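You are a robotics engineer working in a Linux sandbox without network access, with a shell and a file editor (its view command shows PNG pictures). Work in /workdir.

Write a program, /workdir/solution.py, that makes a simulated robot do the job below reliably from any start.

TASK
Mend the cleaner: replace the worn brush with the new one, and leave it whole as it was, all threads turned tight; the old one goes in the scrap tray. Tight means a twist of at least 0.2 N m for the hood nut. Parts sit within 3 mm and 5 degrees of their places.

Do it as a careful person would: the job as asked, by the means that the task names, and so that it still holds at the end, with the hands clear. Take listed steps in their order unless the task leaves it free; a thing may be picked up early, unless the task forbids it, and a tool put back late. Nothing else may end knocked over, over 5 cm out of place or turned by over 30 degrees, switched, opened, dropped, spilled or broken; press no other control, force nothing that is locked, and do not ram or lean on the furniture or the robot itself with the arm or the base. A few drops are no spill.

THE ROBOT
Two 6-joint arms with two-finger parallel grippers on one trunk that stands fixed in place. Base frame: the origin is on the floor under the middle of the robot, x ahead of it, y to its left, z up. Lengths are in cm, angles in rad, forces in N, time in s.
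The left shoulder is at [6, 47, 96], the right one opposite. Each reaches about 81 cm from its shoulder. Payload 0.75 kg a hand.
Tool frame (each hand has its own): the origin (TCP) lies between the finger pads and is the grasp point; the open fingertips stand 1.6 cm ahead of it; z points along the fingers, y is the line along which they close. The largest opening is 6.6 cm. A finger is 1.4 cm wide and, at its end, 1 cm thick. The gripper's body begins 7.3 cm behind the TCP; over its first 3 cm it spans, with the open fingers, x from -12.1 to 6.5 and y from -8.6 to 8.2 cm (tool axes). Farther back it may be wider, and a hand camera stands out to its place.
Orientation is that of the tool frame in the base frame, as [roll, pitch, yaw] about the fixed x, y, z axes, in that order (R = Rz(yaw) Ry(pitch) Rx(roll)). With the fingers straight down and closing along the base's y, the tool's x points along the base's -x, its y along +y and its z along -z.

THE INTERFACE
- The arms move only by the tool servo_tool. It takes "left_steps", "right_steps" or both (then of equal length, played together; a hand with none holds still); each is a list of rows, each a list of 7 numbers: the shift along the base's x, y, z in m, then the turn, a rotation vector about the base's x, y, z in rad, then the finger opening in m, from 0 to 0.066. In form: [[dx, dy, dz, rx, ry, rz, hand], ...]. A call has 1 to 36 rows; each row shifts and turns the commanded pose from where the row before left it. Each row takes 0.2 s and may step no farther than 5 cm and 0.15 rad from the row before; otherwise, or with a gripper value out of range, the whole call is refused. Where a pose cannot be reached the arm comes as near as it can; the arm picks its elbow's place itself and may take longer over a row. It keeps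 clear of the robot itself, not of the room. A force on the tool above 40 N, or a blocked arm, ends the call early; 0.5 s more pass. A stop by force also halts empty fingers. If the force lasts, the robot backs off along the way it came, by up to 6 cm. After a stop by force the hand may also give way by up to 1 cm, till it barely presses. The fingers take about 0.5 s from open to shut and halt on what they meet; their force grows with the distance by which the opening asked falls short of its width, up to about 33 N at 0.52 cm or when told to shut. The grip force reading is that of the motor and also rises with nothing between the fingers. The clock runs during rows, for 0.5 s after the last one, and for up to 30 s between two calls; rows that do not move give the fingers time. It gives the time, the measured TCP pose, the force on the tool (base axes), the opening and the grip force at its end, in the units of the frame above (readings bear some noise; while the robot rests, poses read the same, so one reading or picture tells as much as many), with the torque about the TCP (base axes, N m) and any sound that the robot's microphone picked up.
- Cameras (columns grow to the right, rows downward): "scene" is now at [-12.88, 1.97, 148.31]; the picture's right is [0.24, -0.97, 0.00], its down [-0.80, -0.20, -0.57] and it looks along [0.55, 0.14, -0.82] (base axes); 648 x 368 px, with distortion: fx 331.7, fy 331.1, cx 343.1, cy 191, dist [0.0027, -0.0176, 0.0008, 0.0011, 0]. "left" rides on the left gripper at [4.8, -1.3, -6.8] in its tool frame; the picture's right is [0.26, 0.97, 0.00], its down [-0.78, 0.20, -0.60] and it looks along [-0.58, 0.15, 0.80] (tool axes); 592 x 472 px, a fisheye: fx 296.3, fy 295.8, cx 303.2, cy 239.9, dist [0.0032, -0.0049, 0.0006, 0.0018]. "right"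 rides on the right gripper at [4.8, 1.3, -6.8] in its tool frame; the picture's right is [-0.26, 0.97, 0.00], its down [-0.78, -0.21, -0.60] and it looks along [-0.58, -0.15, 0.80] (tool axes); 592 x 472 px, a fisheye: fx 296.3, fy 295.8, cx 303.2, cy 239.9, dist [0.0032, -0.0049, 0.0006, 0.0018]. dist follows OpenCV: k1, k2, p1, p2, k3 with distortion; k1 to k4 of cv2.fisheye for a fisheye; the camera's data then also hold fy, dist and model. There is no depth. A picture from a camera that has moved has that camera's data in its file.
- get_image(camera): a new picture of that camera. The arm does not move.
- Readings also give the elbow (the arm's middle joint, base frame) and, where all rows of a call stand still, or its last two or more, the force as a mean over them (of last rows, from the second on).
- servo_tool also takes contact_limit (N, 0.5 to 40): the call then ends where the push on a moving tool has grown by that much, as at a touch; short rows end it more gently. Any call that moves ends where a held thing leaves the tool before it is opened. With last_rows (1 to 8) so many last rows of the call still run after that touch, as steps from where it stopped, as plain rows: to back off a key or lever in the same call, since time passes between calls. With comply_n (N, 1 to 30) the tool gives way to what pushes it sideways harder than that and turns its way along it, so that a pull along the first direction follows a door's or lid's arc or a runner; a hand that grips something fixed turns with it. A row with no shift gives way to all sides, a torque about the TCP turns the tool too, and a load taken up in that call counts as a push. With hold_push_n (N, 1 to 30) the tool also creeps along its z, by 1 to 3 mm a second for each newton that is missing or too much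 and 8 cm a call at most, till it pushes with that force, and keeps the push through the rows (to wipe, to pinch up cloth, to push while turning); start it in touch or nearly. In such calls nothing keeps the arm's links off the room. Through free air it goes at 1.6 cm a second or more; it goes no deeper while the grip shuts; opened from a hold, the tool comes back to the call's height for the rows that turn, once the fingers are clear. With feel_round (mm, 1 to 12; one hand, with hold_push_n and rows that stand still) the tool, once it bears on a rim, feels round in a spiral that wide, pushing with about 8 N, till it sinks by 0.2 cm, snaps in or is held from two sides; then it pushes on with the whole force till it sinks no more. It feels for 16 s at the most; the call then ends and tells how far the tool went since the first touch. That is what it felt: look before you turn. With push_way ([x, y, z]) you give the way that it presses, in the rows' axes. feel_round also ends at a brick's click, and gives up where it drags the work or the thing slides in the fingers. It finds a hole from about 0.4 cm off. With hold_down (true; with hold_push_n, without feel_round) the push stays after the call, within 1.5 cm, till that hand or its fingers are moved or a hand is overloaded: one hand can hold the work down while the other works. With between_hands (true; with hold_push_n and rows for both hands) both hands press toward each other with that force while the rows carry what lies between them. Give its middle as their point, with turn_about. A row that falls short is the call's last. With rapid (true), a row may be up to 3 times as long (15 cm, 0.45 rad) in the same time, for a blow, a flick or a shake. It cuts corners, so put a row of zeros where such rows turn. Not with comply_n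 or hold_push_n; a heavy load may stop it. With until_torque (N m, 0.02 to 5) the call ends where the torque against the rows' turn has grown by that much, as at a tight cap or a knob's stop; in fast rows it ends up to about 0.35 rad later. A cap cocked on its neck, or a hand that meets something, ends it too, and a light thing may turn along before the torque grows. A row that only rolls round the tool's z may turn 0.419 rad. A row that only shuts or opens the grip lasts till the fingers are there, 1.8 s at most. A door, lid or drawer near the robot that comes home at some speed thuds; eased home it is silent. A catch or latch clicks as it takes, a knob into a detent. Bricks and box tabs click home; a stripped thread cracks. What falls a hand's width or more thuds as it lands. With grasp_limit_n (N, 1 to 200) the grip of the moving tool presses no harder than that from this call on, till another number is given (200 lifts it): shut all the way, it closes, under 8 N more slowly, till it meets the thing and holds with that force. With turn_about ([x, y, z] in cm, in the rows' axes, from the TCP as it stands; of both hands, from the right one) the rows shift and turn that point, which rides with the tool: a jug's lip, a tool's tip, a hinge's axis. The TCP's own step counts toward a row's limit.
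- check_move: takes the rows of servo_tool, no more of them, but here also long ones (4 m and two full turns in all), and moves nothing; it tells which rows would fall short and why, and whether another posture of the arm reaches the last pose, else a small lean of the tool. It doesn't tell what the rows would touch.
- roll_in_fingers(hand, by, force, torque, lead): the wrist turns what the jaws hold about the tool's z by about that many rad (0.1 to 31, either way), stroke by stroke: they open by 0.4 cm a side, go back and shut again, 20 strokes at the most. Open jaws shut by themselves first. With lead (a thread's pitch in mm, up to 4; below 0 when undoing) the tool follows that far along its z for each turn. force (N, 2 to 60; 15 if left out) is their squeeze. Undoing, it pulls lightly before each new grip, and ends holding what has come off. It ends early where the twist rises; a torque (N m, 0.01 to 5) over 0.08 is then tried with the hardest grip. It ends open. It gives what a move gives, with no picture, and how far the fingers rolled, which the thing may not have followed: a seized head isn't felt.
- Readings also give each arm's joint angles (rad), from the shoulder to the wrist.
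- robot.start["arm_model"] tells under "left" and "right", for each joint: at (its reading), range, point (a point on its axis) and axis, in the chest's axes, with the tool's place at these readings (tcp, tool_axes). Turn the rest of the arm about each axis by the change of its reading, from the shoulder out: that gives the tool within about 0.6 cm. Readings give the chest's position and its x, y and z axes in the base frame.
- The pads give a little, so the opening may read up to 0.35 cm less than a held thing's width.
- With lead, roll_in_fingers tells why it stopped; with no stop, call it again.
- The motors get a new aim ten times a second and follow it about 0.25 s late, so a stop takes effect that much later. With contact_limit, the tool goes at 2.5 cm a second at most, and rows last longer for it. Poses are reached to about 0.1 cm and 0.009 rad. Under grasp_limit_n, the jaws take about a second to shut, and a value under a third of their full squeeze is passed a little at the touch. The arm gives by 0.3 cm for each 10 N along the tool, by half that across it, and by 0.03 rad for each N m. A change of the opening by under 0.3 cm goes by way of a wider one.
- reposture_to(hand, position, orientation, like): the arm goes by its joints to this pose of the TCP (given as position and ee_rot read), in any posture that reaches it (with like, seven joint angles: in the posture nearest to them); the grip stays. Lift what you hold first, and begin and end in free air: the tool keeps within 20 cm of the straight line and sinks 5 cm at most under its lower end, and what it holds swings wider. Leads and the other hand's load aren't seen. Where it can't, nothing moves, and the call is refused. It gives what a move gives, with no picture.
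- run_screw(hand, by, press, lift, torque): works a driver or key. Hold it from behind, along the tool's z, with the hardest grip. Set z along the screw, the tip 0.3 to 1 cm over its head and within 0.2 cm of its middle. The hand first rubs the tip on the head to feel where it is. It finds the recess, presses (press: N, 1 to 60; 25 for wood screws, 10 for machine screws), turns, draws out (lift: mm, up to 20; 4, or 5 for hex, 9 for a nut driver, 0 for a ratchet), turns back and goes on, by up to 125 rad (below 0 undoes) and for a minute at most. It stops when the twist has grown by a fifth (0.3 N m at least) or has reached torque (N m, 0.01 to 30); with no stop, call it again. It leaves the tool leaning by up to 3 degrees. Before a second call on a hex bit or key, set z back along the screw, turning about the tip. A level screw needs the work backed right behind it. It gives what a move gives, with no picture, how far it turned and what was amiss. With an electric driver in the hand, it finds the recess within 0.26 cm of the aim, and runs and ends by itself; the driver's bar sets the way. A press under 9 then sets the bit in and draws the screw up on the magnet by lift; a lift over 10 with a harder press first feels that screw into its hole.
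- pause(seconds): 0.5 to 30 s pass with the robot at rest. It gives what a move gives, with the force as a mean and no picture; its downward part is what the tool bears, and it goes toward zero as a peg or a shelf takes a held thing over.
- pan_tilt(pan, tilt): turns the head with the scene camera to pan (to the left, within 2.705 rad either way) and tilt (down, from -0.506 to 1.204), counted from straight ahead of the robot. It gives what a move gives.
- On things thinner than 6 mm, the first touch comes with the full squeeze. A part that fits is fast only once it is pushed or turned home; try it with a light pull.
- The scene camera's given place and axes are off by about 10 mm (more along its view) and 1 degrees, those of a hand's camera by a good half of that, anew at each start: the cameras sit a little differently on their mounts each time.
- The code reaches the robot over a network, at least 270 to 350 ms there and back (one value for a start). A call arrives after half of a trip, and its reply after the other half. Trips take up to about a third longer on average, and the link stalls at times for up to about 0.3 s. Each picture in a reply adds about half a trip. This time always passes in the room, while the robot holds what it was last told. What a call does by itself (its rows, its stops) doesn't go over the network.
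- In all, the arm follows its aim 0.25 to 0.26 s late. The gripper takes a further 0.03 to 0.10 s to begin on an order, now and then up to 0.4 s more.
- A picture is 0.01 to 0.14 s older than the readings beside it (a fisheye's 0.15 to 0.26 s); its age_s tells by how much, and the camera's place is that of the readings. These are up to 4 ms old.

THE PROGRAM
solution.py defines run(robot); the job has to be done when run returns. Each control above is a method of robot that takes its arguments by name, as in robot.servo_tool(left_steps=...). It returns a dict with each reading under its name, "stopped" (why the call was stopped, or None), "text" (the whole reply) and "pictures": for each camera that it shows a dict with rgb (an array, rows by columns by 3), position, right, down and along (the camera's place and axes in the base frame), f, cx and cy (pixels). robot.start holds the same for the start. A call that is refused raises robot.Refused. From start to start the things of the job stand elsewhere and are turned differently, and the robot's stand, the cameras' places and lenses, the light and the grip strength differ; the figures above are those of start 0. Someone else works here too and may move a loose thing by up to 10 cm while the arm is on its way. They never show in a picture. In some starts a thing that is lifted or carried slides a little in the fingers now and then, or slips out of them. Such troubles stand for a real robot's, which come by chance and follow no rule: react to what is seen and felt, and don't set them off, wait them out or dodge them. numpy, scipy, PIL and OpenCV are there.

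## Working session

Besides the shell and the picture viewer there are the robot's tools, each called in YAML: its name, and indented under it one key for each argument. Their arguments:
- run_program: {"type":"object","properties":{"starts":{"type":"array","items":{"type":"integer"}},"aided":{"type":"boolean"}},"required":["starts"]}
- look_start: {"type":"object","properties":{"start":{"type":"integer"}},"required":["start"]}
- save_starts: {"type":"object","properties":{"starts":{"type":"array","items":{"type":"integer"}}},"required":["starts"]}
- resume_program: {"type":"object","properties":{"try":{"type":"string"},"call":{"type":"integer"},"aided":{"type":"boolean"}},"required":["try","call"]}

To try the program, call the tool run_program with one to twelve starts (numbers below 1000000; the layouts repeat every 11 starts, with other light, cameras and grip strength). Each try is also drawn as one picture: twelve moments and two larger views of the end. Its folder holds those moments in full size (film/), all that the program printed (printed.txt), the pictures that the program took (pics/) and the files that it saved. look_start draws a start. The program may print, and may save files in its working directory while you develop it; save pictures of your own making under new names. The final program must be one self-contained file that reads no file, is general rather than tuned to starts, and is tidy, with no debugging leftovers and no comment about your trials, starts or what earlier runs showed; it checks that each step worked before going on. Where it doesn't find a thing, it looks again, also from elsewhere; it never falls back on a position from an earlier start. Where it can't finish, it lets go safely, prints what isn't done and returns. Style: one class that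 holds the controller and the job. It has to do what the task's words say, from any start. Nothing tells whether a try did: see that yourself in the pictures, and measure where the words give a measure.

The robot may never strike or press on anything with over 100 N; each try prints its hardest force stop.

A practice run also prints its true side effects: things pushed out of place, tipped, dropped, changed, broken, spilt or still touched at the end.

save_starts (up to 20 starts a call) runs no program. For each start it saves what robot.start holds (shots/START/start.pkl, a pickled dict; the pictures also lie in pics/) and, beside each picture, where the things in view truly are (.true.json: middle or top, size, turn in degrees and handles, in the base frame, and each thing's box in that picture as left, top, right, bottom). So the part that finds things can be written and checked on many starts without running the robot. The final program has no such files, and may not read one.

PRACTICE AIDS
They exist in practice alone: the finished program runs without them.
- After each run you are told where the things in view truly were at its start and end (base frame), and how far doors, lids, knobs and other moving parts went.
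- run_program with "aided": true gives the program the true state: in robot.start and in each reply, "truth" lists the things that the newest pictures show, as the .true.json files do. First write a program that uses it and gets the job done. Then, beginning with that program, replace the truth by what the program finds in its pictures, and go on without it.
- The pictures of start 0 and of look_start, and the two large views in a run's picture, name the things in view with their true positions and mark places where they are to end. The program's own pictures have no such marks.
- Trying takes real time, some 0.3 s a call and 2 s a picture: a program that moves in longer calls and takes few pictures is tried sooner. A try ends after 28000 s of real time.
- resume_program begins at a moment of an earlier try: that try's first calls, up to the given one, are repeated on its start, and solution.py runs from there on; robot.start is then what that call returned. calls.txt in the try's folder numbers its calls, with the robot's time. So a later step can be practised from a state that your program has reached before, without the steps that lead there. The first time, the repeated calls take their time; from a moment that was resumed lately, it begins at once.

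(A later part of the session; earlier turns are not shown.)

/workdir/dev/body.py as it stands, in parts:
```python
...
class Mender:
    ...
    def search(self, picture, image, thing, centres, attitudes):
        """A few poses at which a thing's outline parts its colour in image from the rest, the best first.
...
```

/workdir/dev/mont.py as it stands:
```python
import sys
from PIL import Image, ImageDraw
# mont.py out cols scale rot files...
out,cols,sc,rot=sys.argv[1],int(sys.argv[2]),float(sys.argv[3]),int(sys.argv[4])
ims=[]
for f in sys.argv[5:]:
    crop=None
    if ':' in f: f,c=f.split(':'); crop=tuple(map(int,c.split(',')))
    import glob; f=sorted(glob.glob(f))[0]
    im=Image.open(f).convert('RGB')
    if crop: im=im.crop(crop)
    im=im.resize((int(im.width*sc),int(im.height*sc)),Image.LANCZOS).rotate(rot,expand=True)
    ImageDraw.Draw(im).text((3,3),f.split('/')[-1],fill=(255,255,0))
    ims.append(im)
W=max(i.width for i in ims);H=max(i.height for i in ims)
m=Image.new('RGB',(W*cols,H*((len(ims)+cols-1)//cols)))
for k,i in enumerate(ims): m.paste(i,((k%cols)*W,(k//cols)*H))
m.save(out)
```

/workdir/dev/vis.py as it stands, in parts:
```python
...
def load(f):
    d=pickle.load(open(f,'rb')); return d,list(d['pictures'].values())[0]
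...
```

run_program:
  starts: [324,325,326,327,328,329,330,331,332,333,334,335]

```text
start 324: the program ran to its end; ended at 1371 s after 622 calls; force stops 0; side effects: none; picture: runs/061_start324/film.png
truly, at the start (base frame, cm): new brush middle [54.9, 27.6, 76.3], turned 62.0 degrees; brush hood middle [52.0, 11.7, 81.3], turned -135.0 degrees; splash guard middle [52.0, 11.7, 84.8], turned -135.0 degrees; hood nut middle [55.9, 15.6, 85.9], turned -135.0 degrees; hood nut middle [48.0, 7.7, 85.9], turned -135.0 degrees; scrap top [34.3, 3.9, 74.4], turned -135.0 degrees; scrap tray middle [34.3, 3.9, 75.2], turned -135.0 degrees
truly, at the end (base frame, cm): new brush middle [50.8, 10.4, 80.7], turned 67.0 degrees; bearing bridge middle [52.1, 11.7, 83.7], turned -135.0 degrees; brush hood middle [52.0, 11.6, 81.3], turned -135.0 degrees; splash guard middle [52.1, 11.7, 84.8], turned -135.0 degrees; hood nut middle [55.9, 15.6, 85.9], turned -81.0 degrees; hood nut middle [48.0, 7.7, 85.9], turned -104.0 degrees; worn brush middle [34.5, 3.6, 76.7], turned -158.0 degrees; scrap top [34.3, 3.9, 74.4], turned -135.0 degrees; scrap tray middle [34.3, 3.9, 75.2], turned -135.0 degrees
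The cleaner is mended.

start 325: the program ran to its end; ended at 1329 s after 584 calls; force stops 0; side effects: none; picture: runs/061_start325/film.png
truly, at the start (base frame, cm): new brush middle [53.6, 38.5, 76.3], turned 60.0 degrees; brush hood middle [48.4, 22.3, 81.3], turned -135.0 degrees; splash guard middle [48.4, 22.3, 84.8], turned -135.0 degrees; hood nut middle [52.4, 26.3, 85.9], turned -135.0 degrees; hood nut middle [44.5, 18.3, 85.9], turned -135.0 degrees; scrap top [30.8, 14.5, 74.4], turned -135.0 degrees; scrap tray middle [30.8, 14.5, 75.2], turned -135.0 degrees; leaflet middle [64.3, 4.1, 87.3], turned -125.0 degrees
truly, at the end (base frame, cm): bearing bridge middle [48.5, 22.3, 83.7], turned -135.0 degrees; brush hood middle [48.5, 22.3, 81.3], turned -135.0 degrees; splash guard middle [48.5, 22.2, 84.8], turned -135.0 degrees; hood nut middle [52.4, 26.3, 85.9], turned -38.0 degrees; hood nut middle [44.5, 18.3, 85.9], turned -41.0 degrees; worn brush middle [31.1, 14.4, 76.7], turned -136.0 degrees; scrap top [30.8, 14.5, 74.4], turned -135.0 degrees
The cleaner is mended.

start 326: the program ran to its end; ended at 1383 s after 616 calls; force stops 0; side effects: none; picture: runs/061_start326/film.png
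truly, at the start (base frame, cm): new brush middle [50.5, 28.9, 76.3], turned 52.0 degrees; brush hood middle [55.5, 15.2, 81.3], turned -135.0 degrees; splash guard middle [55.5, 15.2, 84.8], turned -135.0 degrees; hood nut middle [59.5, 19.2, 85.9], turned -135.0 degrees; hood nut middle [51.5, 11.3, 85.9], turned -135.0 degrees; scrap top [42.2, 9.4, 74.6], turned -134.0 degrees; scrap tray middle [42.2, 9.5, 75.5], turned -134.0 degrees
truly, at the end (base frame, cm): new brush middle [54.3, 14.0, 80.7], turned 52.0 degrees; bearing bridge middle [55.6, 15.2, 83.7], turned -135.0 degrees; brush hood middle [55.7, 15.2, 81.3], turned -135.0 degrees; splash guard middle [55.6, 15.2, 84.8], turned -135.0 degrees; hood nut middle [59.5, 19.2, 85.9], turned 14.0 degrees; hood nut middle [51.5, 11.3, 85.9], turned -40.0 degrees; worn brush middle [42.5, 9.6, 76.9], turned -134.0 degrees; scrap top [42.2, 9.4, 74.6], turned -134.0 degrees
Trying again: the fingers missed the nut.
The cleaner is mended.

start 327: the program ran to its end; ended at 1361 s after 619 calls; force stops 0; side effects: none; picture: runs/061_start327/film.png
truly, at the start (base frame, cm): new brush middle [38.0, 9.6, 76.3], turned -131.0 degrees; brush hood middle [52.0, 11.7, 81.3], turned -135.0 degrees; splash guard middle [52.0, 11.7, 84.8], turned -135.0 degrees; hood nut middle [55.9, 15.6, 85.9], turned -135.0 degrees; hood nut middle [48.0, 7.7, 85.9], turned -135.0 degrees; scrap top [52.9, -0.5, 74.4], turned 110.0 degrees; scrap tray middle [52.9, -0.5, 75.2], turned 110.0 degrees
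truly, at the end (base frame, cm): new brush middle [50.8, 10.4, 80.7], turned -130.0 degrees; bearing bridge middle [52.0, 11.6, 83.7], turned -135.0 degrees; brush hood middle [52.0, 11.7, 81.3], turned -135.0 degrees; splash guard middle [52.0, 11.7, 84.8], turned -135.0 degrees; hood nut middle [55.9, 15.6, 85.9], turned -26.0 degrees; hood nut middle [48.0, 7.7, 85.9], turned -49.0 degrees; worn brush middle [52.8, -0.2, 76.7], turned -67.0 degrees; scrap top [52.9, -0.5, 74.4], turned 110.0 degrees
Trying again: the guard left the fingers.
The cleaner is mended.

start 328: the program ran to its end; ended at 1393 s after 626 calls; force stops 0; side effects: none; picture: runs/061_start328/film.png
truly, at the start (base frame, cm): new brush middle [59.3, 38.0, 76.3], turned -85.0 degrees; brush hood middle [52.0, 18.7, 81.3], turned -135.0 degrees; splash guard middle [52.0, 18.7, 84.8], turned -135.0 degrees; hood nut middle [55.9, 22.7, 85.9], turned -135.0 degrees; hood nut middle [48.0, 14.8, 85.9], turned -135.0 degrees; scrap top [34.3, 11.0, 74.4], turned -135.0 degrees; scrap tray middle [34.3, 11.0, 75.2], turned -135.0 degrees
truly, at the end (base frame, cm): bearing bridge middle [52.1, 18.7, 83.7], turned -135.0 degrees; brush hood middle [52.0, 18.7, 81.3], turned -135.0 degrees; splash guard middle [52.0, 18.6, 84.8], turned -135.0 degrees; hood nut middle [55.9, 22.7, 85.9], turned -48.0 degrees; hood nut middle [48.0, 14.8, 85.9], turned -37.0 degrees; worn brush middle [34.5, 10.7, 76.7], turned -138.0 degrees; scrap top [34.3, 11.0, 74.4], turned -135.0 degrees
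Trying again: the hood has moved.
Trying again: the nut left the fingers.
The cleaner is mended.

start 329: the program ran to its end; ended at 1525 s after 619 calls; force stops 0; side effects: none; picture: runs/061_start329/film.png
truly, at the start (base frame, cm): new brush middle [56.3, 38.2, 76.3], turned 62.0 degrees; brush hood middle [55.5, 15.2, 81.3], turned -135.0 degrees; splash guard middle [55.5, 15.2, 84.8], turned -135.0 degrees; hood nut middle [59.5, 19.2, 85.9], turned -135.0 degrees; hood nut middle [51.5, 11.2, 85.9], turned -135.0 degrees; scrap top [44.3, 6.0, 74.6], turned -162.0 degrees; scrap tray middle [44.3, 6.0, 75.5], turned -162.0 degrees
truly, at the end (base frame, cm): brush hood middle [55.5, 15.2, 81.3], turned -135.0 degrees; splash guard middle [55.6, 15.2, 84.8], turned -135.0 degrees; hood nut middle [55.9, -5.1, 75.3], turned -144.0 degrees; hood nut middle [51.5, 11.2, 85.9], turned -38.0 degrees; worn brush middle [44.4, 5.6, 76.9], turned -155.0 degrees; scrap top [44.3, 6.0, 74.6], turned -162.0 degrees
Trying again: the bridge left the fingers.
Trying again: the fingers missed the nut.
Trying again: a nut didn't come tight on its seat.
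Trying again: the hand has no room at the nut.
Trying again: the hand has no room at the nut.
Trying again: the hand has no room at the nut.
Stopped: the hand has no room at the nut. Not done: screw a nut on tight; check the cleaner.

start 330: the program ran to its end; ended at 1405 s after 610 calls; force stops 0; side effects: none; picture: runs/061_start330/film.png
truly, at the start (base frame, cm): new brush middle [52.4, 38.8, 76.3], turned 24.0 degrees; brush hood middle [52.0, 18.8, 81.3], turned -135.0 degrees; splash guard middle [52.0, 18.8, 84.8], turned -135.0 degrees; hood nut middle [55.9, 22.7, 85.9], turned -135.0 degrees; hood nut middle [48.0, 14.8, 85.9], turned -135.0 degrees; scrap top [34.3, 11.0, 74.4], turned -135.0 degrees; scrap tray middle [34.3, 11.0, 75.2], turned -135.0 degrees; leaflet middle [69.9, 2.6, 87.3], turned -142.0 degrees
truly, at the end (base frame, cm): bearing bridge middle [52.1, 18.8, 83.7], turned -135.0 degrees; brush hood middle [52.1, 18.8, 81.3], turned -135.0 degrees; splash guard middle [52.1, 18.8, 84.8], turned -135.0 degrees; hood nut middle [55.9, 22.7, 85.9], turned -44.0 degrees; hood nut middle [48.0, 14.8, 85.9], turned -39.0 degrees; worn brush middle [34.4, 10.9, 76.7], turned -135.0 degrees; scrap top [34.3, 11.0, 74.4], turned -135.0 degrees
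Trying again: the bridge has moved.
The cleaner is mended.

start 331: the program ran to its end; ended at 1498 s after 678 calls; force stops 1, the hardest at 40 N; side effects: none; picture: runs/061_start331/film.png
truly, at the start (base frame, cm): new brush middle [42.3, 15.6, 76.3], turned 53.0 degrees; brush hood middle [52.0, 11.7, 81.3], turned -135.0 degrees; splash guard middle [52.0, 11.7, 84.8], turned -135.0 degrees; hood nut middle [55.9, 15.6, 85.9], turned -135.0 degrees; hood nut middle [48.0, 7.7, 85.9], turned -135.0 degrees; scrap top [34.3, 3.9, 74.4], turned -135.0 degrees; scrap tray middle [34.3, 3.9, 75.2], turned -135.0 degrees
truly, at the end (base frame, cm): bearing bridge middle [52.0, 11.6, 83.7], turned -135.0 degrees; brush hood middle [52.0, 11.6, 81.3], turned -135.0 degrees; splash guard middle [51.9, 11.6, 84.8], turned -135.0 degrees; hood nut middle [55.9, 15.6, 85.9], turned -39.0 degrees; hood nut middle [48.0, 7.7, 85.9], turned 149.0 degrees; worn brush middle [34.4, 3.8, 76.7], turned -132.0 degrees; scrap top [34.3, 3.9, 74.4], turned -135.0 degrees; scrap tray middle [34.3, 3.9, 75.2], turned -135.0 degrees
The cleaner is mended.

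start 332: the program ran to its end; ended at 1442 s after 636 calls; force stops 0; side effects: none; picture: runs/061_start332/film.png
truly, at the start (base frame, cm): new brush middle [65.5, 11.0, 76.3], turned -133.0 degrees; brush hood middle [52.0, 11.7, 81.3], turned -135.0 degrees; splash guard middle [52.0, 11.7, 84.8], turned -135.0 degrees; hood nut middle [55.9, 15.6, 85.9], turned -135.0 degrees; hood nut middle [48.0, 7.7, 85.9], turned -135.0 degrees; scrap top [42.9, -0.5, 74.6], turned 5.0 degrees; scrap tray middle [42.9, -0.6, 75.5], turned 5.0 degrees; hold-down bar middle [73.2, 32.9, 74.6], turned -46.0 degrees
truly, at the end (base frame, cm): bearing bridge middle [52.1, 11.7, 83.7], turned -135.0 degrees; brush hood middle [52.1, 11.6, 81.3], turned -135.0 degrees; splash guard middle [52.0, 11.6, 84.8], turned -135.0 degrees; hood nut middle [55.9, 15.6, 85.9], turned -29.0 degrees; hood nut middle [48.0, 7.7, 85.9], turned -49.0 degrees; worn brush middle [43.4, -0.5, 76.9], turned -85.0 degrees; scrap top [42.9, -0.5, 74.6], turned 5.0 degrees; scrap tray middle [42.9, -0.6, 75.5], turned 5.0 degrees
The cleaner is mended.

start 333: the program ran to its end; ended at 1267 s after 574 calls; force stops 0; side effects: none; picture: runs/061_start333/film.png
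truly, at the start (base frame, cm): new brush middle [48.3, 27.8, 76.3], turned -99.0 degrees; brush hood middle [52.0, 18.8, 81.3], turned -135.0 degrees; splash guard middle [52.0, 18.8, 84.8], turned -135.0 degrees; hood nut middle [55.9, 22.7, 85.9], turned -135.0 degrees; hood nut middle [48.0, 14.8, 85.9], turned -135.0 degrees; scrap top [41.5, 9.4, 74.8], turned 154.0 degrees; scrap tray middle [41.5, 9.3, 75.6], turned 154.0 degrees
truly, at the end (base frame, cm): bearing bridge middle [52.0, 18.7, 83.7], turned -135.0 degrees; brush hood middle [52.1, 18.7, 81.3], turned -135.0 degrees; splash guard middle [52.0, 18.7, 84.8], turned -135.0 degrees; hood nut middle [55.9, 22.7, 85.9], turned -44.0 degrees; hood nut middle [48.0, 14.8, 85.9], turned -27.0 degrees; worn brush middle [41.9, 9.1, 77.1], turned -130.0 degrees; scrap top [41.5, 9.4, 74.8], turned 154.0 degrees
The cleaner is mended.

start 334: the program ran to its end; ended at 1493 s after 664 calls; force stops 0; side effects: none; picture: runs/061_start334/film.png
truly, at the start (base frame, cm): new brush middle [41.1, 14.0, 76.3], turned 1.0 degrees; brush hood middle [52.0, 11.7, 81.3], turned -135.0 degrees; splash guard middle [52.0, 11.7, 84.8], turned -135.0 degrees; hood nut middle [55.9, 15.6, 85.9], turned -135.0 degrees; hood nut middle [48.0, 7.7, 85.9], turned -135.0 degrees; scrap top [34.3, 3.9, 74.4], turned -135.0 degrees; scrap tray middle [34.3, 3.9, 75.2], turned -135.0 degrees
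truly, at the end (base frame, cm): new brush middle [50.8, 10.4, 80.7], turned -27.0 degrees; bearing bridge middle [52.0, 11.6, 83.7], turned -135.0 degrees; brush hood middle [52.0, 11.5, 81.3], turned -135.0 degrees; splash guard middle [52.1, 11.7, 84.8], turned -135.0 degrees; hood nut middle [55.9, 15.6, 85.9], turned -24.0 degrees; hood nut middle [48.0, 7.7, 85.9], turned -44.0 degrees; worn brush middle [34.5, 3.6, 76.7], turned -134.0 degrees; scrap top [34.3, 3.9, 74.4], turned -135.0 degrees; scrap tray middle [34.3, 3.9, 75.2], turned -135.0 degrees
Trying again: the guard left the fingers.
Trying again: the guard left the fingers.
The cleaner is mended.

start 335: the program ran to its end; ended at 1325 s after 590 calls; force stops 0; side effects: none; picture: runs/061_start335/film.png
truly, at the start (base frame, cm): new brush middle [54.9, 27.6, 76.3], turned 62.0 degrees; brush hood middle [52.0, 11.7, 81.3], turned -135.0 degrees; splash guard middle [52.0, 11.7, 84.8], turned -135.0 degrees; hood nut middle [55.9, 15.6, 85.9], turned -135.0 degrees; hood nut middle [48.0, 7.7, 85.9], turned -135.0 degrees; scrap top [34.3, 3.9, 74.4], turned -135.0 degrees; scrap tray middle [34.3, 3.9, 75.2], turned -135.0 degrees; hold-down bar middle [73.2, 32.9, 74.6], turned -46.0 degrees
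truly, at the end (base frame, cm): bearing bridge middle [52.0, 11.7, 83.7], turned -135.0 degrees; brush hood middle [52.1, 11.7, 81.3], turned -135.0 degrees; splash guard middle [52.0, 11.6, 84.8], turned -135.0 degrees; hood nut middle [55.9, 15.6, 85.9], turned 94.0 degrees; hood nut middle [48.0, 7.7, 85.9], turned -49.0 degrees; worn brush middle [34.6, 3.7, 76.7], turned -158.0 degrees; scrap top [34.3, 3.9, 74.4], turned -135.0 degrees; scrap tray middle [34.3, 3.9, 75.2], turned -135.0 degrees
The cleaner is mended.
```

```bash
cd /workdir; awk '$1>490' runs/061_start329/calls.txt | awk '{printf "%s %s %s; ", $1,$2,substr($4,1,3)}'; echo; ls runs/061_start329/pics/*.png | xargs -n1 basename | tail -40 | tr '\n' ' '; cd runs/061_start329/pics; python /workdir/dev/mont.py /tmp/m.png 6 0.5 0 $(ls *_left.png | tail -30)
```

```text
491 1140.9 ser; 492 1141.2 get; 493 1144.4 ser; 494 1146.9 ser; 495 1148.3 ser; 496 1154.5 ser; 497 1155.7 ser; 498 1157.1 ser; 499 1159.9 ser; 500 1165.2 ser; 501 1165.7 get; 502 1168.9 ser; 503 1170.2 ser; 504 1176.3 ser; 505 1177.7 ser; 506 1179.0 ser; 507 1181.7 ser; 508 1187.0 ser; 509 1187.5 get; 510 1190.6 ser; 511 1192.9 ser; 512 1194.2 ser; 513 1195.7 ser; 514 1197.2 ser; 515 1198.5 ser; 516 1199.9 ser; 517 1201.3 ser; 518 1202.7 ser; 519 1204.2 ser; 520 1205.7 ser; 521 1207.0 ser; 522 1208.4 ser; 523 1209.9 ser; 524 1211.3 ser; 525 1212.7 ser; 526 1214.2 ser; 527 1215.6 ser; 528 1216.9 ser; 529 1218.1 ser; 530 1219.5 ser; 531 1220.8 ser; 532 1222.1 ser; 533 1223.5 ser; 534 1224.8 ser; 535 1226.2 ser; 536 1227.5 ser; 537 1228.8 ser; 538 1230.1 ser; 539 1231.4 ser; 540 1232.7 ser; 541 1235.4 ser; 542 1241.3 ser; 543 1241.7 get; 544 1245.5 ser; 545 1247.8 ser; 546 1251.0 ser; 547 1251.4 get; 548 1254.3 ser; 549 1256.8 ser; 550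 1259.1 ser; 551 1261.4 ser; 552 1264.0 ser; 553 1268.2 ser; 554 1268.6 get; 555 1274.2 ser; 556 1275.8 ser; 557 1276.2 get; 558 1279.7 ser; 559 1280.1 get; 560 1283.5 ser; 561 1283.9 get; 562 1287.4 ser; 563 1287.9 get; 564 1291.1 ser; 565 1291.5 get; 566 1294.9 ser; 567 1295.2 get; 568 1298.5 ser; 569 1298.9 get; 570 1302.4 ser; 571 1302.8 get; 572 1306.3 ser; 573 1309.3 ser; 574 1314.6 ser; 575 1316.5 ser; 576 1317.8 ser; 577 1319.1 ser; 578 1320.4 ser; 579 1323.2 ser; 580 1328.5 ser; 581 1328.9 get; 582 1332.2 ser; 583 1334.4 ser; 584 1336.8 ser; 585 1338.1 ser; 586 1339.2 ser; 587 1340.5 ser; 588 1341.8 ser; 589 1344.3 ser; 590 1345.6 ser; 591 1346.7 ser; 592 1348.0 ser; 593 1348.5 get; 594 1360.0 ser; 595 1360.4 get; 596 1367.2 ser; 597 1367.6 get; 598 1399.1 ser; 599 1400.2 ser; 600 1403.1 ser; 601 1405.6 ser; 602 1408.2 ser; 603 1408.6 get; 604 1436.1 ser; 605 1437.3 ser; 606 1440.2 ser; 607 1442.6 ser; 608 1445.1 ser; 609 1445.5 get; 610 1477.0 ser; 611 1478.1 ser; 612 1481.1 ser; 613 1483.5 ser; 614 1486.1 ser; 615 1486.5 get; 616 1518.0 ser; 617 1519.1 ser; 618 1522.3 ser; 619 1524.8 rep; 
451_left.png 453_left.png 455_left.png 460_left.png 466_left.png 469_left.png 475_left.png 478_left.png 480_left.png 482_left.png 485_left.png 487_left.png 489_left.png 491_left.png 493_left.png 503_left.png 514_left.png 522_left.png 532_left.png 540_left.png 549_left.png 558_left.png 593_left.png 597_left.png 604_left.png 607_left.png 609_left.png 611_left.png 613_left.png 615_left.png 617_left.png 619_left.png 621_left.png 632_left.png 644_left.png 646_scene.png 648_left.png 654_left.png 661_left.png 667_left.png 
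```

View /tmp/m.png

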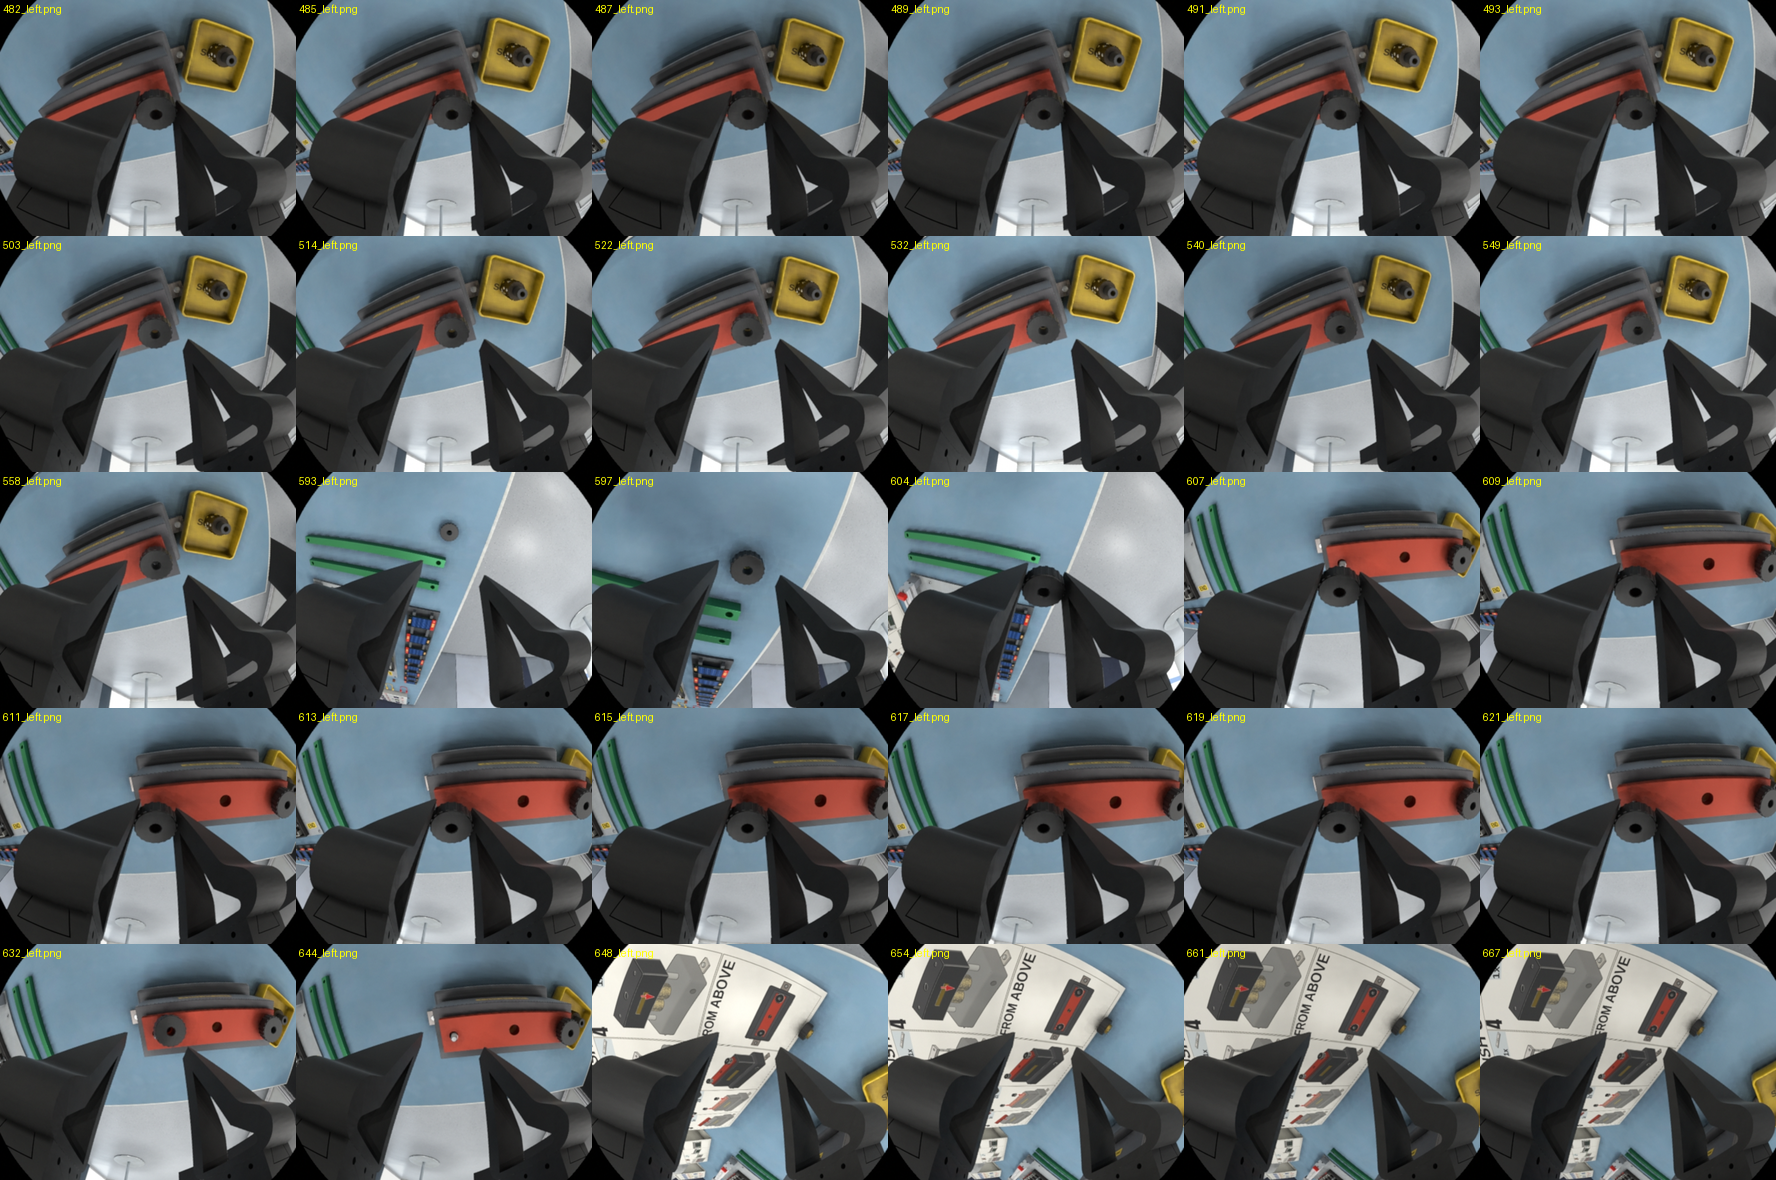

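```bash
cd /workdir/runs/061_start329/pics; python /workdir/dev/mont.py /tmp/m.png 3 2.4 0 607_left.png:230,110,450,310 621_left.png:230,110,450,310 632_left.png:230,110,450,310 644_left.png:230,110,450,310 503_left.png:230,110,450,310 648_left.png:330,60,550,260; for n in 607 609 611 613 615 617 619 621 632 644 503 514; do python -c "
import json;d=json.load(open('${n}_left.json'));print($n,d['position'],d['along'])"; done; cd ../../061_start326;  awk '$1>400' calls.txt | awk '{printf "%s %s %s; ", $1,$2,substr($4,1,3)}'; ls pics/*.png | xargs -n1 basename | tail -45 | tr '\n' ' '
```

```text
607 [61.97, 16.97, 97.28] [-0.3196, 0.3563, -0.878]
609 [62.17, 16.83, 95.55] [-0.3266, 0.3702, -0.8696]
611 [62.1, 16.56, 95.85] [-0.3242, 0.3709, -0.8702]
613 [62.19, 16.55, 95.4] [-0.3321, 0.377, -0.8645]
615 [62.0, 16.53, 95.03] [-0.3378, 0.3811, -0.8606]
617 [62.03, 16.54, 95.03] [-0.3376, 0.3704, -0.8654]
619 [62.0, 16.3, 95.5] [-0.3279, 0.376, -0.8667]
621 [62.1, 16.67, 95.31] [-0.3384, 0.3779, -0.8618]
632 [62.02, 16.88, 97.97] [-0.3277, 0.3506, -0.8774]
644 [62.17, 16.8, 97.75] [-0.3258, 0.3491, -0.8786]
503 [54.24, 7.96, 96.99] [-0.337, 0.4648, -0.8188]
514 [54.32, 8.0, 96.62] [-0.339, 0.464, -0.8185]
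401 890.6 ser; 402 893.3 ser; 403 895.9 ser; 404 900.0 ser; 405 900.3 get; 406 905.0 ser; 407 907.3 ser; 408 908.4 ser; 409 908.7 get; 410 911.6 ser; 411 912.0 get; 412 915.3 ser; 413 920.6 ser; 414 922.4 ser; 415 923.7 ser; 416 924.9 ser; 417 926.2 ser; 418 928.7 ser; 419 933.9 ser; 420 934.3 get; 421 937.4 ser; 422 939.7 ser; 423 941.0 ser; 424 947.0 ser; 425 948.3 ser; 426 949.5 ser; 427 952.0 ser; 428 957.3 ser; 429 957.6 get; 430 960.5 ser; 431 962.8 ser; 432 965.1 ser; 433 966.3 ser; 434 972.7 ser; 435 973.9 ser; 436 975.2 ser; 437 977.6 ser; 438 982.9 ser; 439 983.2 get; 440 986.2 ser; 441 987.4 ser; 442 993.7 ser; 443 995.2 ser; 444 996.4 ser; 445 998.9 ser; 446 1004.2 ser; 447 1004.5 get; 448 1007.7 ser; 449 1008.9 ser; 450 1015.2 ser; 451 1016.4 ser; 452 1017.7 ser; 453 1020.1 ser; 454 1025.4 ser; 455 1025.7 get; 456 1028.7 ser; 457 1029.9 ser; 458 1036.4 ser; 459 1037.7 ser; 460 1038.7 ser; 461 1041.2 ser; 462 1046.5 ser; 463 1046.8 get; 464 1049.9 ser; 465 1051.2 ser; 466 1057.6 ser; 467 1058.9 ser; 468 1060.1 ser; 469 1062.6 ser; 470 1067.9 ser; 471 1068.2 get; 472 1071.5 ser; 473 1072.8 ser; 474 1074.2 ser; 475 1075.7 ser; 476 1076.9 ser; 477 1078.2 ser; 478 1079.4 ser; 479 1080.7 ser; 480 1081.9 ser; 481 1083.2 ser; 482 1084.6 ser; 483 1086.0 ser; 484 1087.3 ser; 485 1088.5 ser; 486 1089.8 ser; 487 1091.2 ser; 488 1092.5 ser; 489 1093.7 ser; 490 1095.0 ser; 491 1096.2 ser; 492 1097.5 ser; 493 1098.7 ser; 494 1100.1 ser; 495 1101.3 ser; 496 1102.6 ser; 497 1103.8 ser; 498 1105.1 ser; 499 1106.3 ser; 500 1107.5 ser; 501 1110.2 ser; 502 1115.3 ser; 503 1115.6 get; 504 1119.3 ser; 505 1122.3 ser; 506 1122.7 get; 507 1125.7 ser; 508 1127.9 ser; 509 1130.4 ser; 510 1132.6 ser; 511 1134.9 ser; 512 1137.2 ser; 513 1139.4 ser; 514 1141.7 ser; 515 1144.4 ser; 516 1148.5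 ser; 517 1148.8 get; 518 1153.8 ser; 519 1155.4 ser; 520 1155.7 get; 521 1158.9 ser; 522 1159.2 get; 523 1162.6 ser; 524 1167.6 ser; 525 1169.5 ser; 526 1170.7 ser; 527 1172.0 ser; 528 1173.2 ser; 529 1175.7 ser; 530 1181.0 ser; 531 1181.3 get; 532 1184.4 ser; 533 1186.6 ser; 534 1187.9 ser; 535 1195.5 ser; 536 1196.8 ser; 537 1198.0 ser; 538 1200.5 ser; 539 1205.8 ser; 540 1206.1 get; 541 1209.2 ser; 542 1211.4 ser; 543 1212.7 ser; 544 1221.4 ser; 545 1222.6 ser; 546 1223.8 ser; 547 1226.3 ser; 548 1231.6 ser; 549 1231.9 get; 550 1234.9 ser; 551 1237.2 ser; 552 1238.4 ser; 553 1247.1 ser; 554 1248.3 ser; 555 1249.6 ser; 556 1252.0 ser; 557 1257.3 ser; 558 1257.6 get; 559 1260.8 ser; 560 1263.1 ser; 561 1264.3 ser; 562 1271.2 ser; 563 1272.4 ser; 564 1273.7 ser; 565 1276.2 ser; 566 1281.4 ser; 567 1283.7 ser; 568 1284.0 get; 569 1287.2 ser; 570 1289.4 ser; 571 1290.7 ser; 572 1299.8 ser; 573 1301.0 ser; 574 1302.2 ser; 575 1304.9 ser; 576 1310.2 ser; 577 1310.5 get; 578 1313.7 ser; 579 1315.9 ser; 580 1317.2 ser; 581 1324.9 ser; 582 1326.1 ser; 583 1327.3 ser; 584 1330.0 ser; 585 1335.3 ser; 586 1335.6 get; 587 1338.7 ser; 588 1341.0 ser; 589 1343.2 ser; 590 1344.5 ser; 591 1346.0 ser; 592 1347.4 ser; 593 1348.8 ser; 594 1350.0 ser; 595 1351.2 ser; 596 1352.5 ser; 597 1353.7 ser; 598 1355.0 ser; 599 1356.3 ser; 600 1357.6 ser; 601 1358.8 ser; 602 1360.2 ser; 603 1361.4 ser; 604 1362.7 ser; 605 1363.9 ser; 606 1365.2 ser; 607 1366.4 ser; 608 1367.7 ser; 609 1368.9 ser; 610 1370.1 ser; 611 1372.8 ser; 612 1377.1 ser; 613 1377.4 get; 614 1379.3 ser; 615 1380.3 ser; 616 1382.7 rep; 372_left.png 376_left.png 378_left.png 380_left.png 384_left.png 390_left.png 393_left.png 398_left.png 402_left.png 405_left.png 407_left.png 409_left.png 411_left.png 414_left.png 420_left.png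 423_left.png 429_left.png 432_left.png 434_left.png 437_left.png 444_left.png 447_left.png 453_left.png 457_left.png 459_left.png 468_left.png 478_left.png 488_left.png 497_left.png 505_left.png 513_left.png 522_left.png 555_left.png 558_left.png 569_left.png 572_left.png 574_left.png 584_left.png 593_left.png 602_left.png 612_left.png 622_left.png 632_left.png 641_left.png 669_scene.png 
```

View /tmp/m.png

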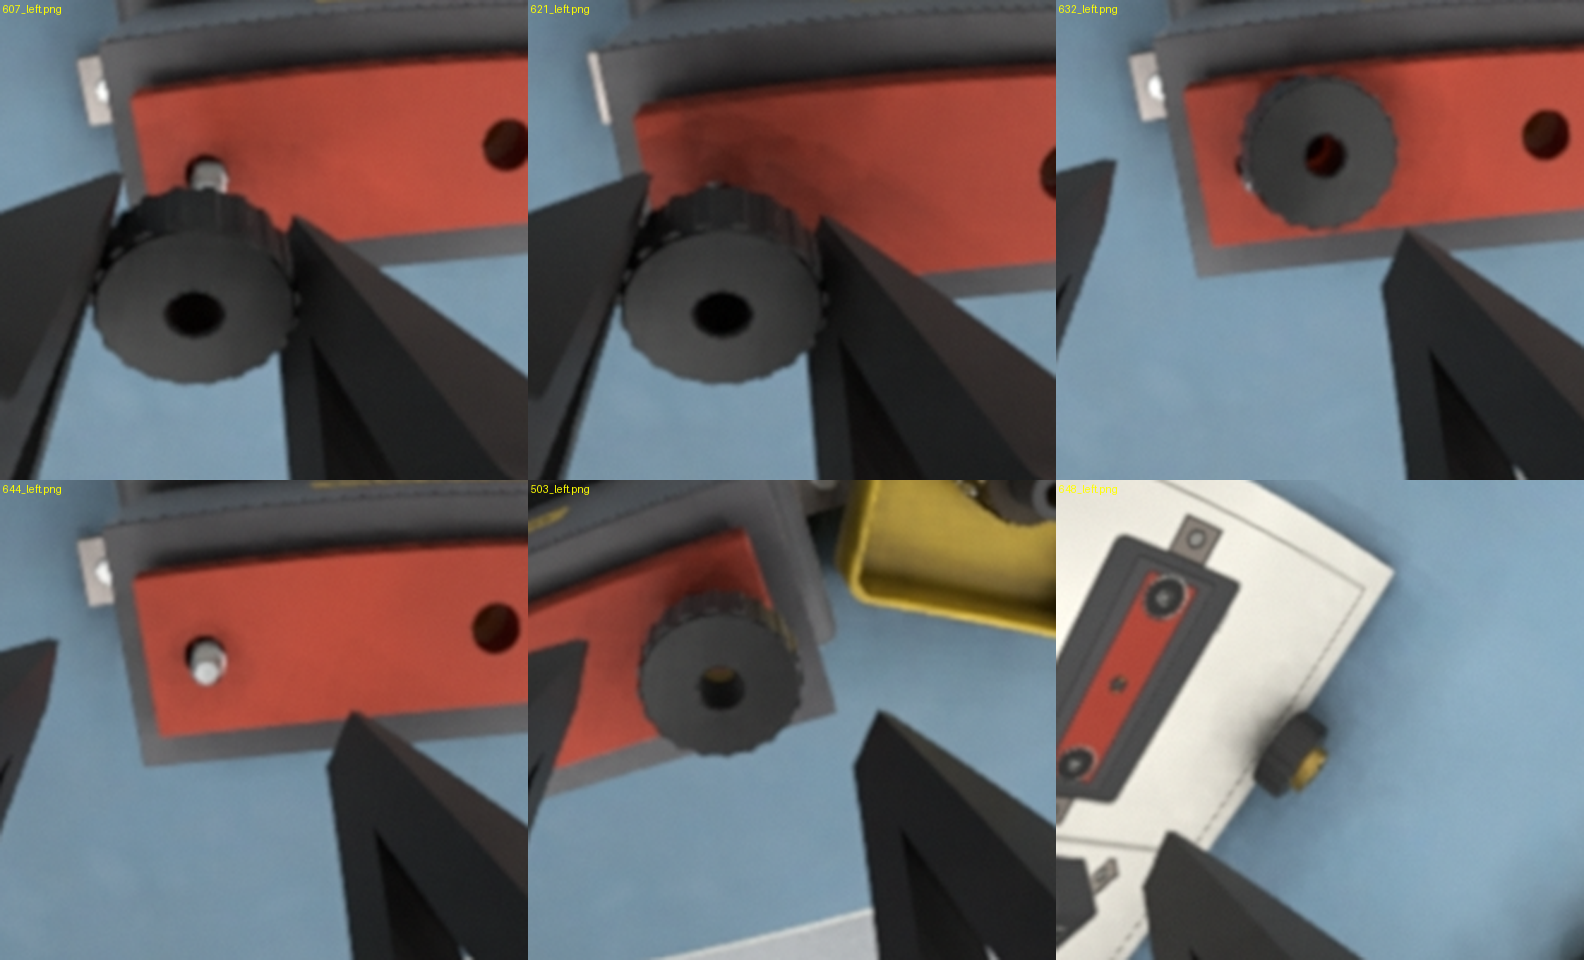

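```bash
cd /workdir; python - <<'EOF'
import glob,re,numpy as np
R=[]
for f in sorted(glob.glob('runs/*/log.txt')):
    if int(f[5:8])<36: continue
    st=int(f.split('start')[1].split('/')[0]); ctx=None; k=0
    L=open(f).read().split('\n')
    for i,l in enumerate(L):
        if '> unscrew' in l: ctx='un';k=0
        if '> start_thread' in l: ctx='st';k=0
        m=re.search(r'pull (True|False) rise (-?[\d.]+)',l)
        if m:
            roll=next(x for x in L[i::-1] if ' roll ' in x); p=np.array(re.search(r'->\S+ \[(.*?)\]',roll)[1].split(),float)
            R.append((ctx,m[1]=='True',float(m[2]),st%11,p[0]>0,p[4],f[5:-8],l[1:5],k)); k+=1
for ctx in('un','st'):
    for res in(True,False):
        v=np.array([r[2] for r in R if r[0]==ctx and r[1]==res]); print(ctx,res,len(v),np.quantile(v,[0,.02,.1,.5,.9,.98,1]).round(2))
print('True rises by layout, far nut')
for lay in range(11):
    for far in (False,True):
        print(lay,far,sorted(round(r[2],2) for r in R if r[1] and r[3]==lay and r[4]==far),'| pulls needed',[r[8]+1 for r in R if r[0]=='un' and r[1] and r[3]==lay and r[4]==far])
print([r for r in R if not r[1] and r[2]>.2])
EOF
```

```text
un True 167 [0.56 0.64 0.76 1.04 1.33 1.48 1.58]
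un False 169 [-0.09 -0.07 -0.06  0.    0.08  0.11  0.15]
st True 8 [0.57 0.6  0.74 0.98 1.38 1.41 1.42]
st False 68 [-0.11 -0.09 -0.07  0.    0.07  0.14  0.3 ]
True rises by layout, far nut
0 False [0.81, 0.83, 0.86, 0.89, 0.9, 0.9, 0.9, 0.96, 1.03, 1.2] | pulls needed [2, 2, 2, 2, 2, 2, 2, 2, 2]
0 True [0.74, 0.75, 0.94, 0.99, 1.02, 1.07] | pulls needed [2, 2, 2, 2, 2, 2]
1 False [0.56, 0.78, 1.0, 1.08, 1.19, 1.23, 1.3] | pulls needed [2, 2, 2, 2, 2, 2, 2]
1 True [1.03, 1.26, 1.27, 1.28] | pulls needed [2, 2, 2, 2]
2 False [1.0, 1.11, 1.15, 1.27, 1.39, 1.42] | pulls needed [2, 2, 2, 2, 2]
2 True [1.04, 1.1, 1.19, 1.27] | pulls needed [2, 2, 2, 2]
3 False [0.61, 0.63, 0.7, 0.79, 0.82, 0.88, 0.91, 0.99, 0.99, 1.01, 1.05] | pulls needed [2, 2, 2, 2, 2, 2, 2, 2, 2, 2]
3 True [0.57, 0.71, 0.8, 0.97, 1.0, 1.03, 1.07, 1.19, 1.22, 1.34, 1.36] | pulls needed [2, 2, 2, 2, 2, 2, 2]
4 False [0.75, 0.9, 0.99, 1.0, 1.12, 1.13, 1.18, 1.18, 1.22, 1.32, 1.58] | pulls needed [2, 2, 2, 2, 2, 2, 2, 2, 2, 2, 2]
4 True [1.21, 1.29, 1.3, 1.37, 1.4, 1.44, 1.46, 1.5] | pulls needed [2, 2, 2, 2, 2, 2, 2, 2]
5 False [0.8, 0.87, 0.97, 1.17] | pulls needed [2, 2, 2, 2]
5 True [0.81, 1.01, 1.5] | pulls needed [2, 2, 2]
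6 False [0.61, 0.71, 0.76, 0.76, 0.81, 0.92] | pulls needed [2, 2, 2, 2, 2, 2]
6 True [0.69, 0.76, 0.82, 0.84] | pulls needed [2, 2, 2, 2]
7 False [0.71, 0.78, 0.85, 0.93, 0.97, 1.03, 1.07, 1.22, 1.23, 1.27, 1.31, 1.34] | pulls needed [2, 2, 2, 2, 2, 2, 2, 2, 2, 2, 2]
7 True [0.67, 1.15, 1.25, 1.43, 1.46] | pulls needed [2, 2, 2, 2, 2]
8 False [0.67, 0.77, 0.79, 0.83, 0.88, 0.9, 0.9, 0.92, 0.97, 0.97, 1.02, 1.03, 1.04, 1.08, 1.08, 1.09, 1.12, 1.16, 1.18, 1.26, 1.28] | pulls needed [2, 2, 2, 2, 2, 2, 2, 2, 2, 2, 2, 2, 2, 2, 2, 2, 2, 2, 2, 2, 2]
8 True [0.7, 0.84, 0.97, 1.04, 1.08, 1.09, 1.1, 1.15, 1.16, 1.21, 1.26, 1.32, 1.36, 1.41, 1.47, 1.48] | pulls needed [2, 2, 2, 2, 2, 2, 2, 2, 2, 2, 2, 2, 2, 2, 2, 2]
9 False [0.88, 0.89, 0.98, 1.06, 1.06, 1.15] | pulls needed [2, 2, 2, 2, 2, 2]
9 True [0.79, 0.8, 1.07] | pulls needed [2, 2, 2]
10 False [0.91, 0.91, 1.0, 1.03, 1.04, 1.08, 1.09, 1.12, 1.12, 1.13, 1.13, 1.16] | pulls needed [2, 2, 2, 2, 2, 2, 2, 2, 2, 2, 2, 2]
10 True [1.04, 1.07, 1.24, 1.39, 1.48] | pulls needed [2, 2, 2, 2, 2]
[('st', False, 0.3, 3, np.True_, np.float64(2.61), '043_start179', ' 618', 4)]
```

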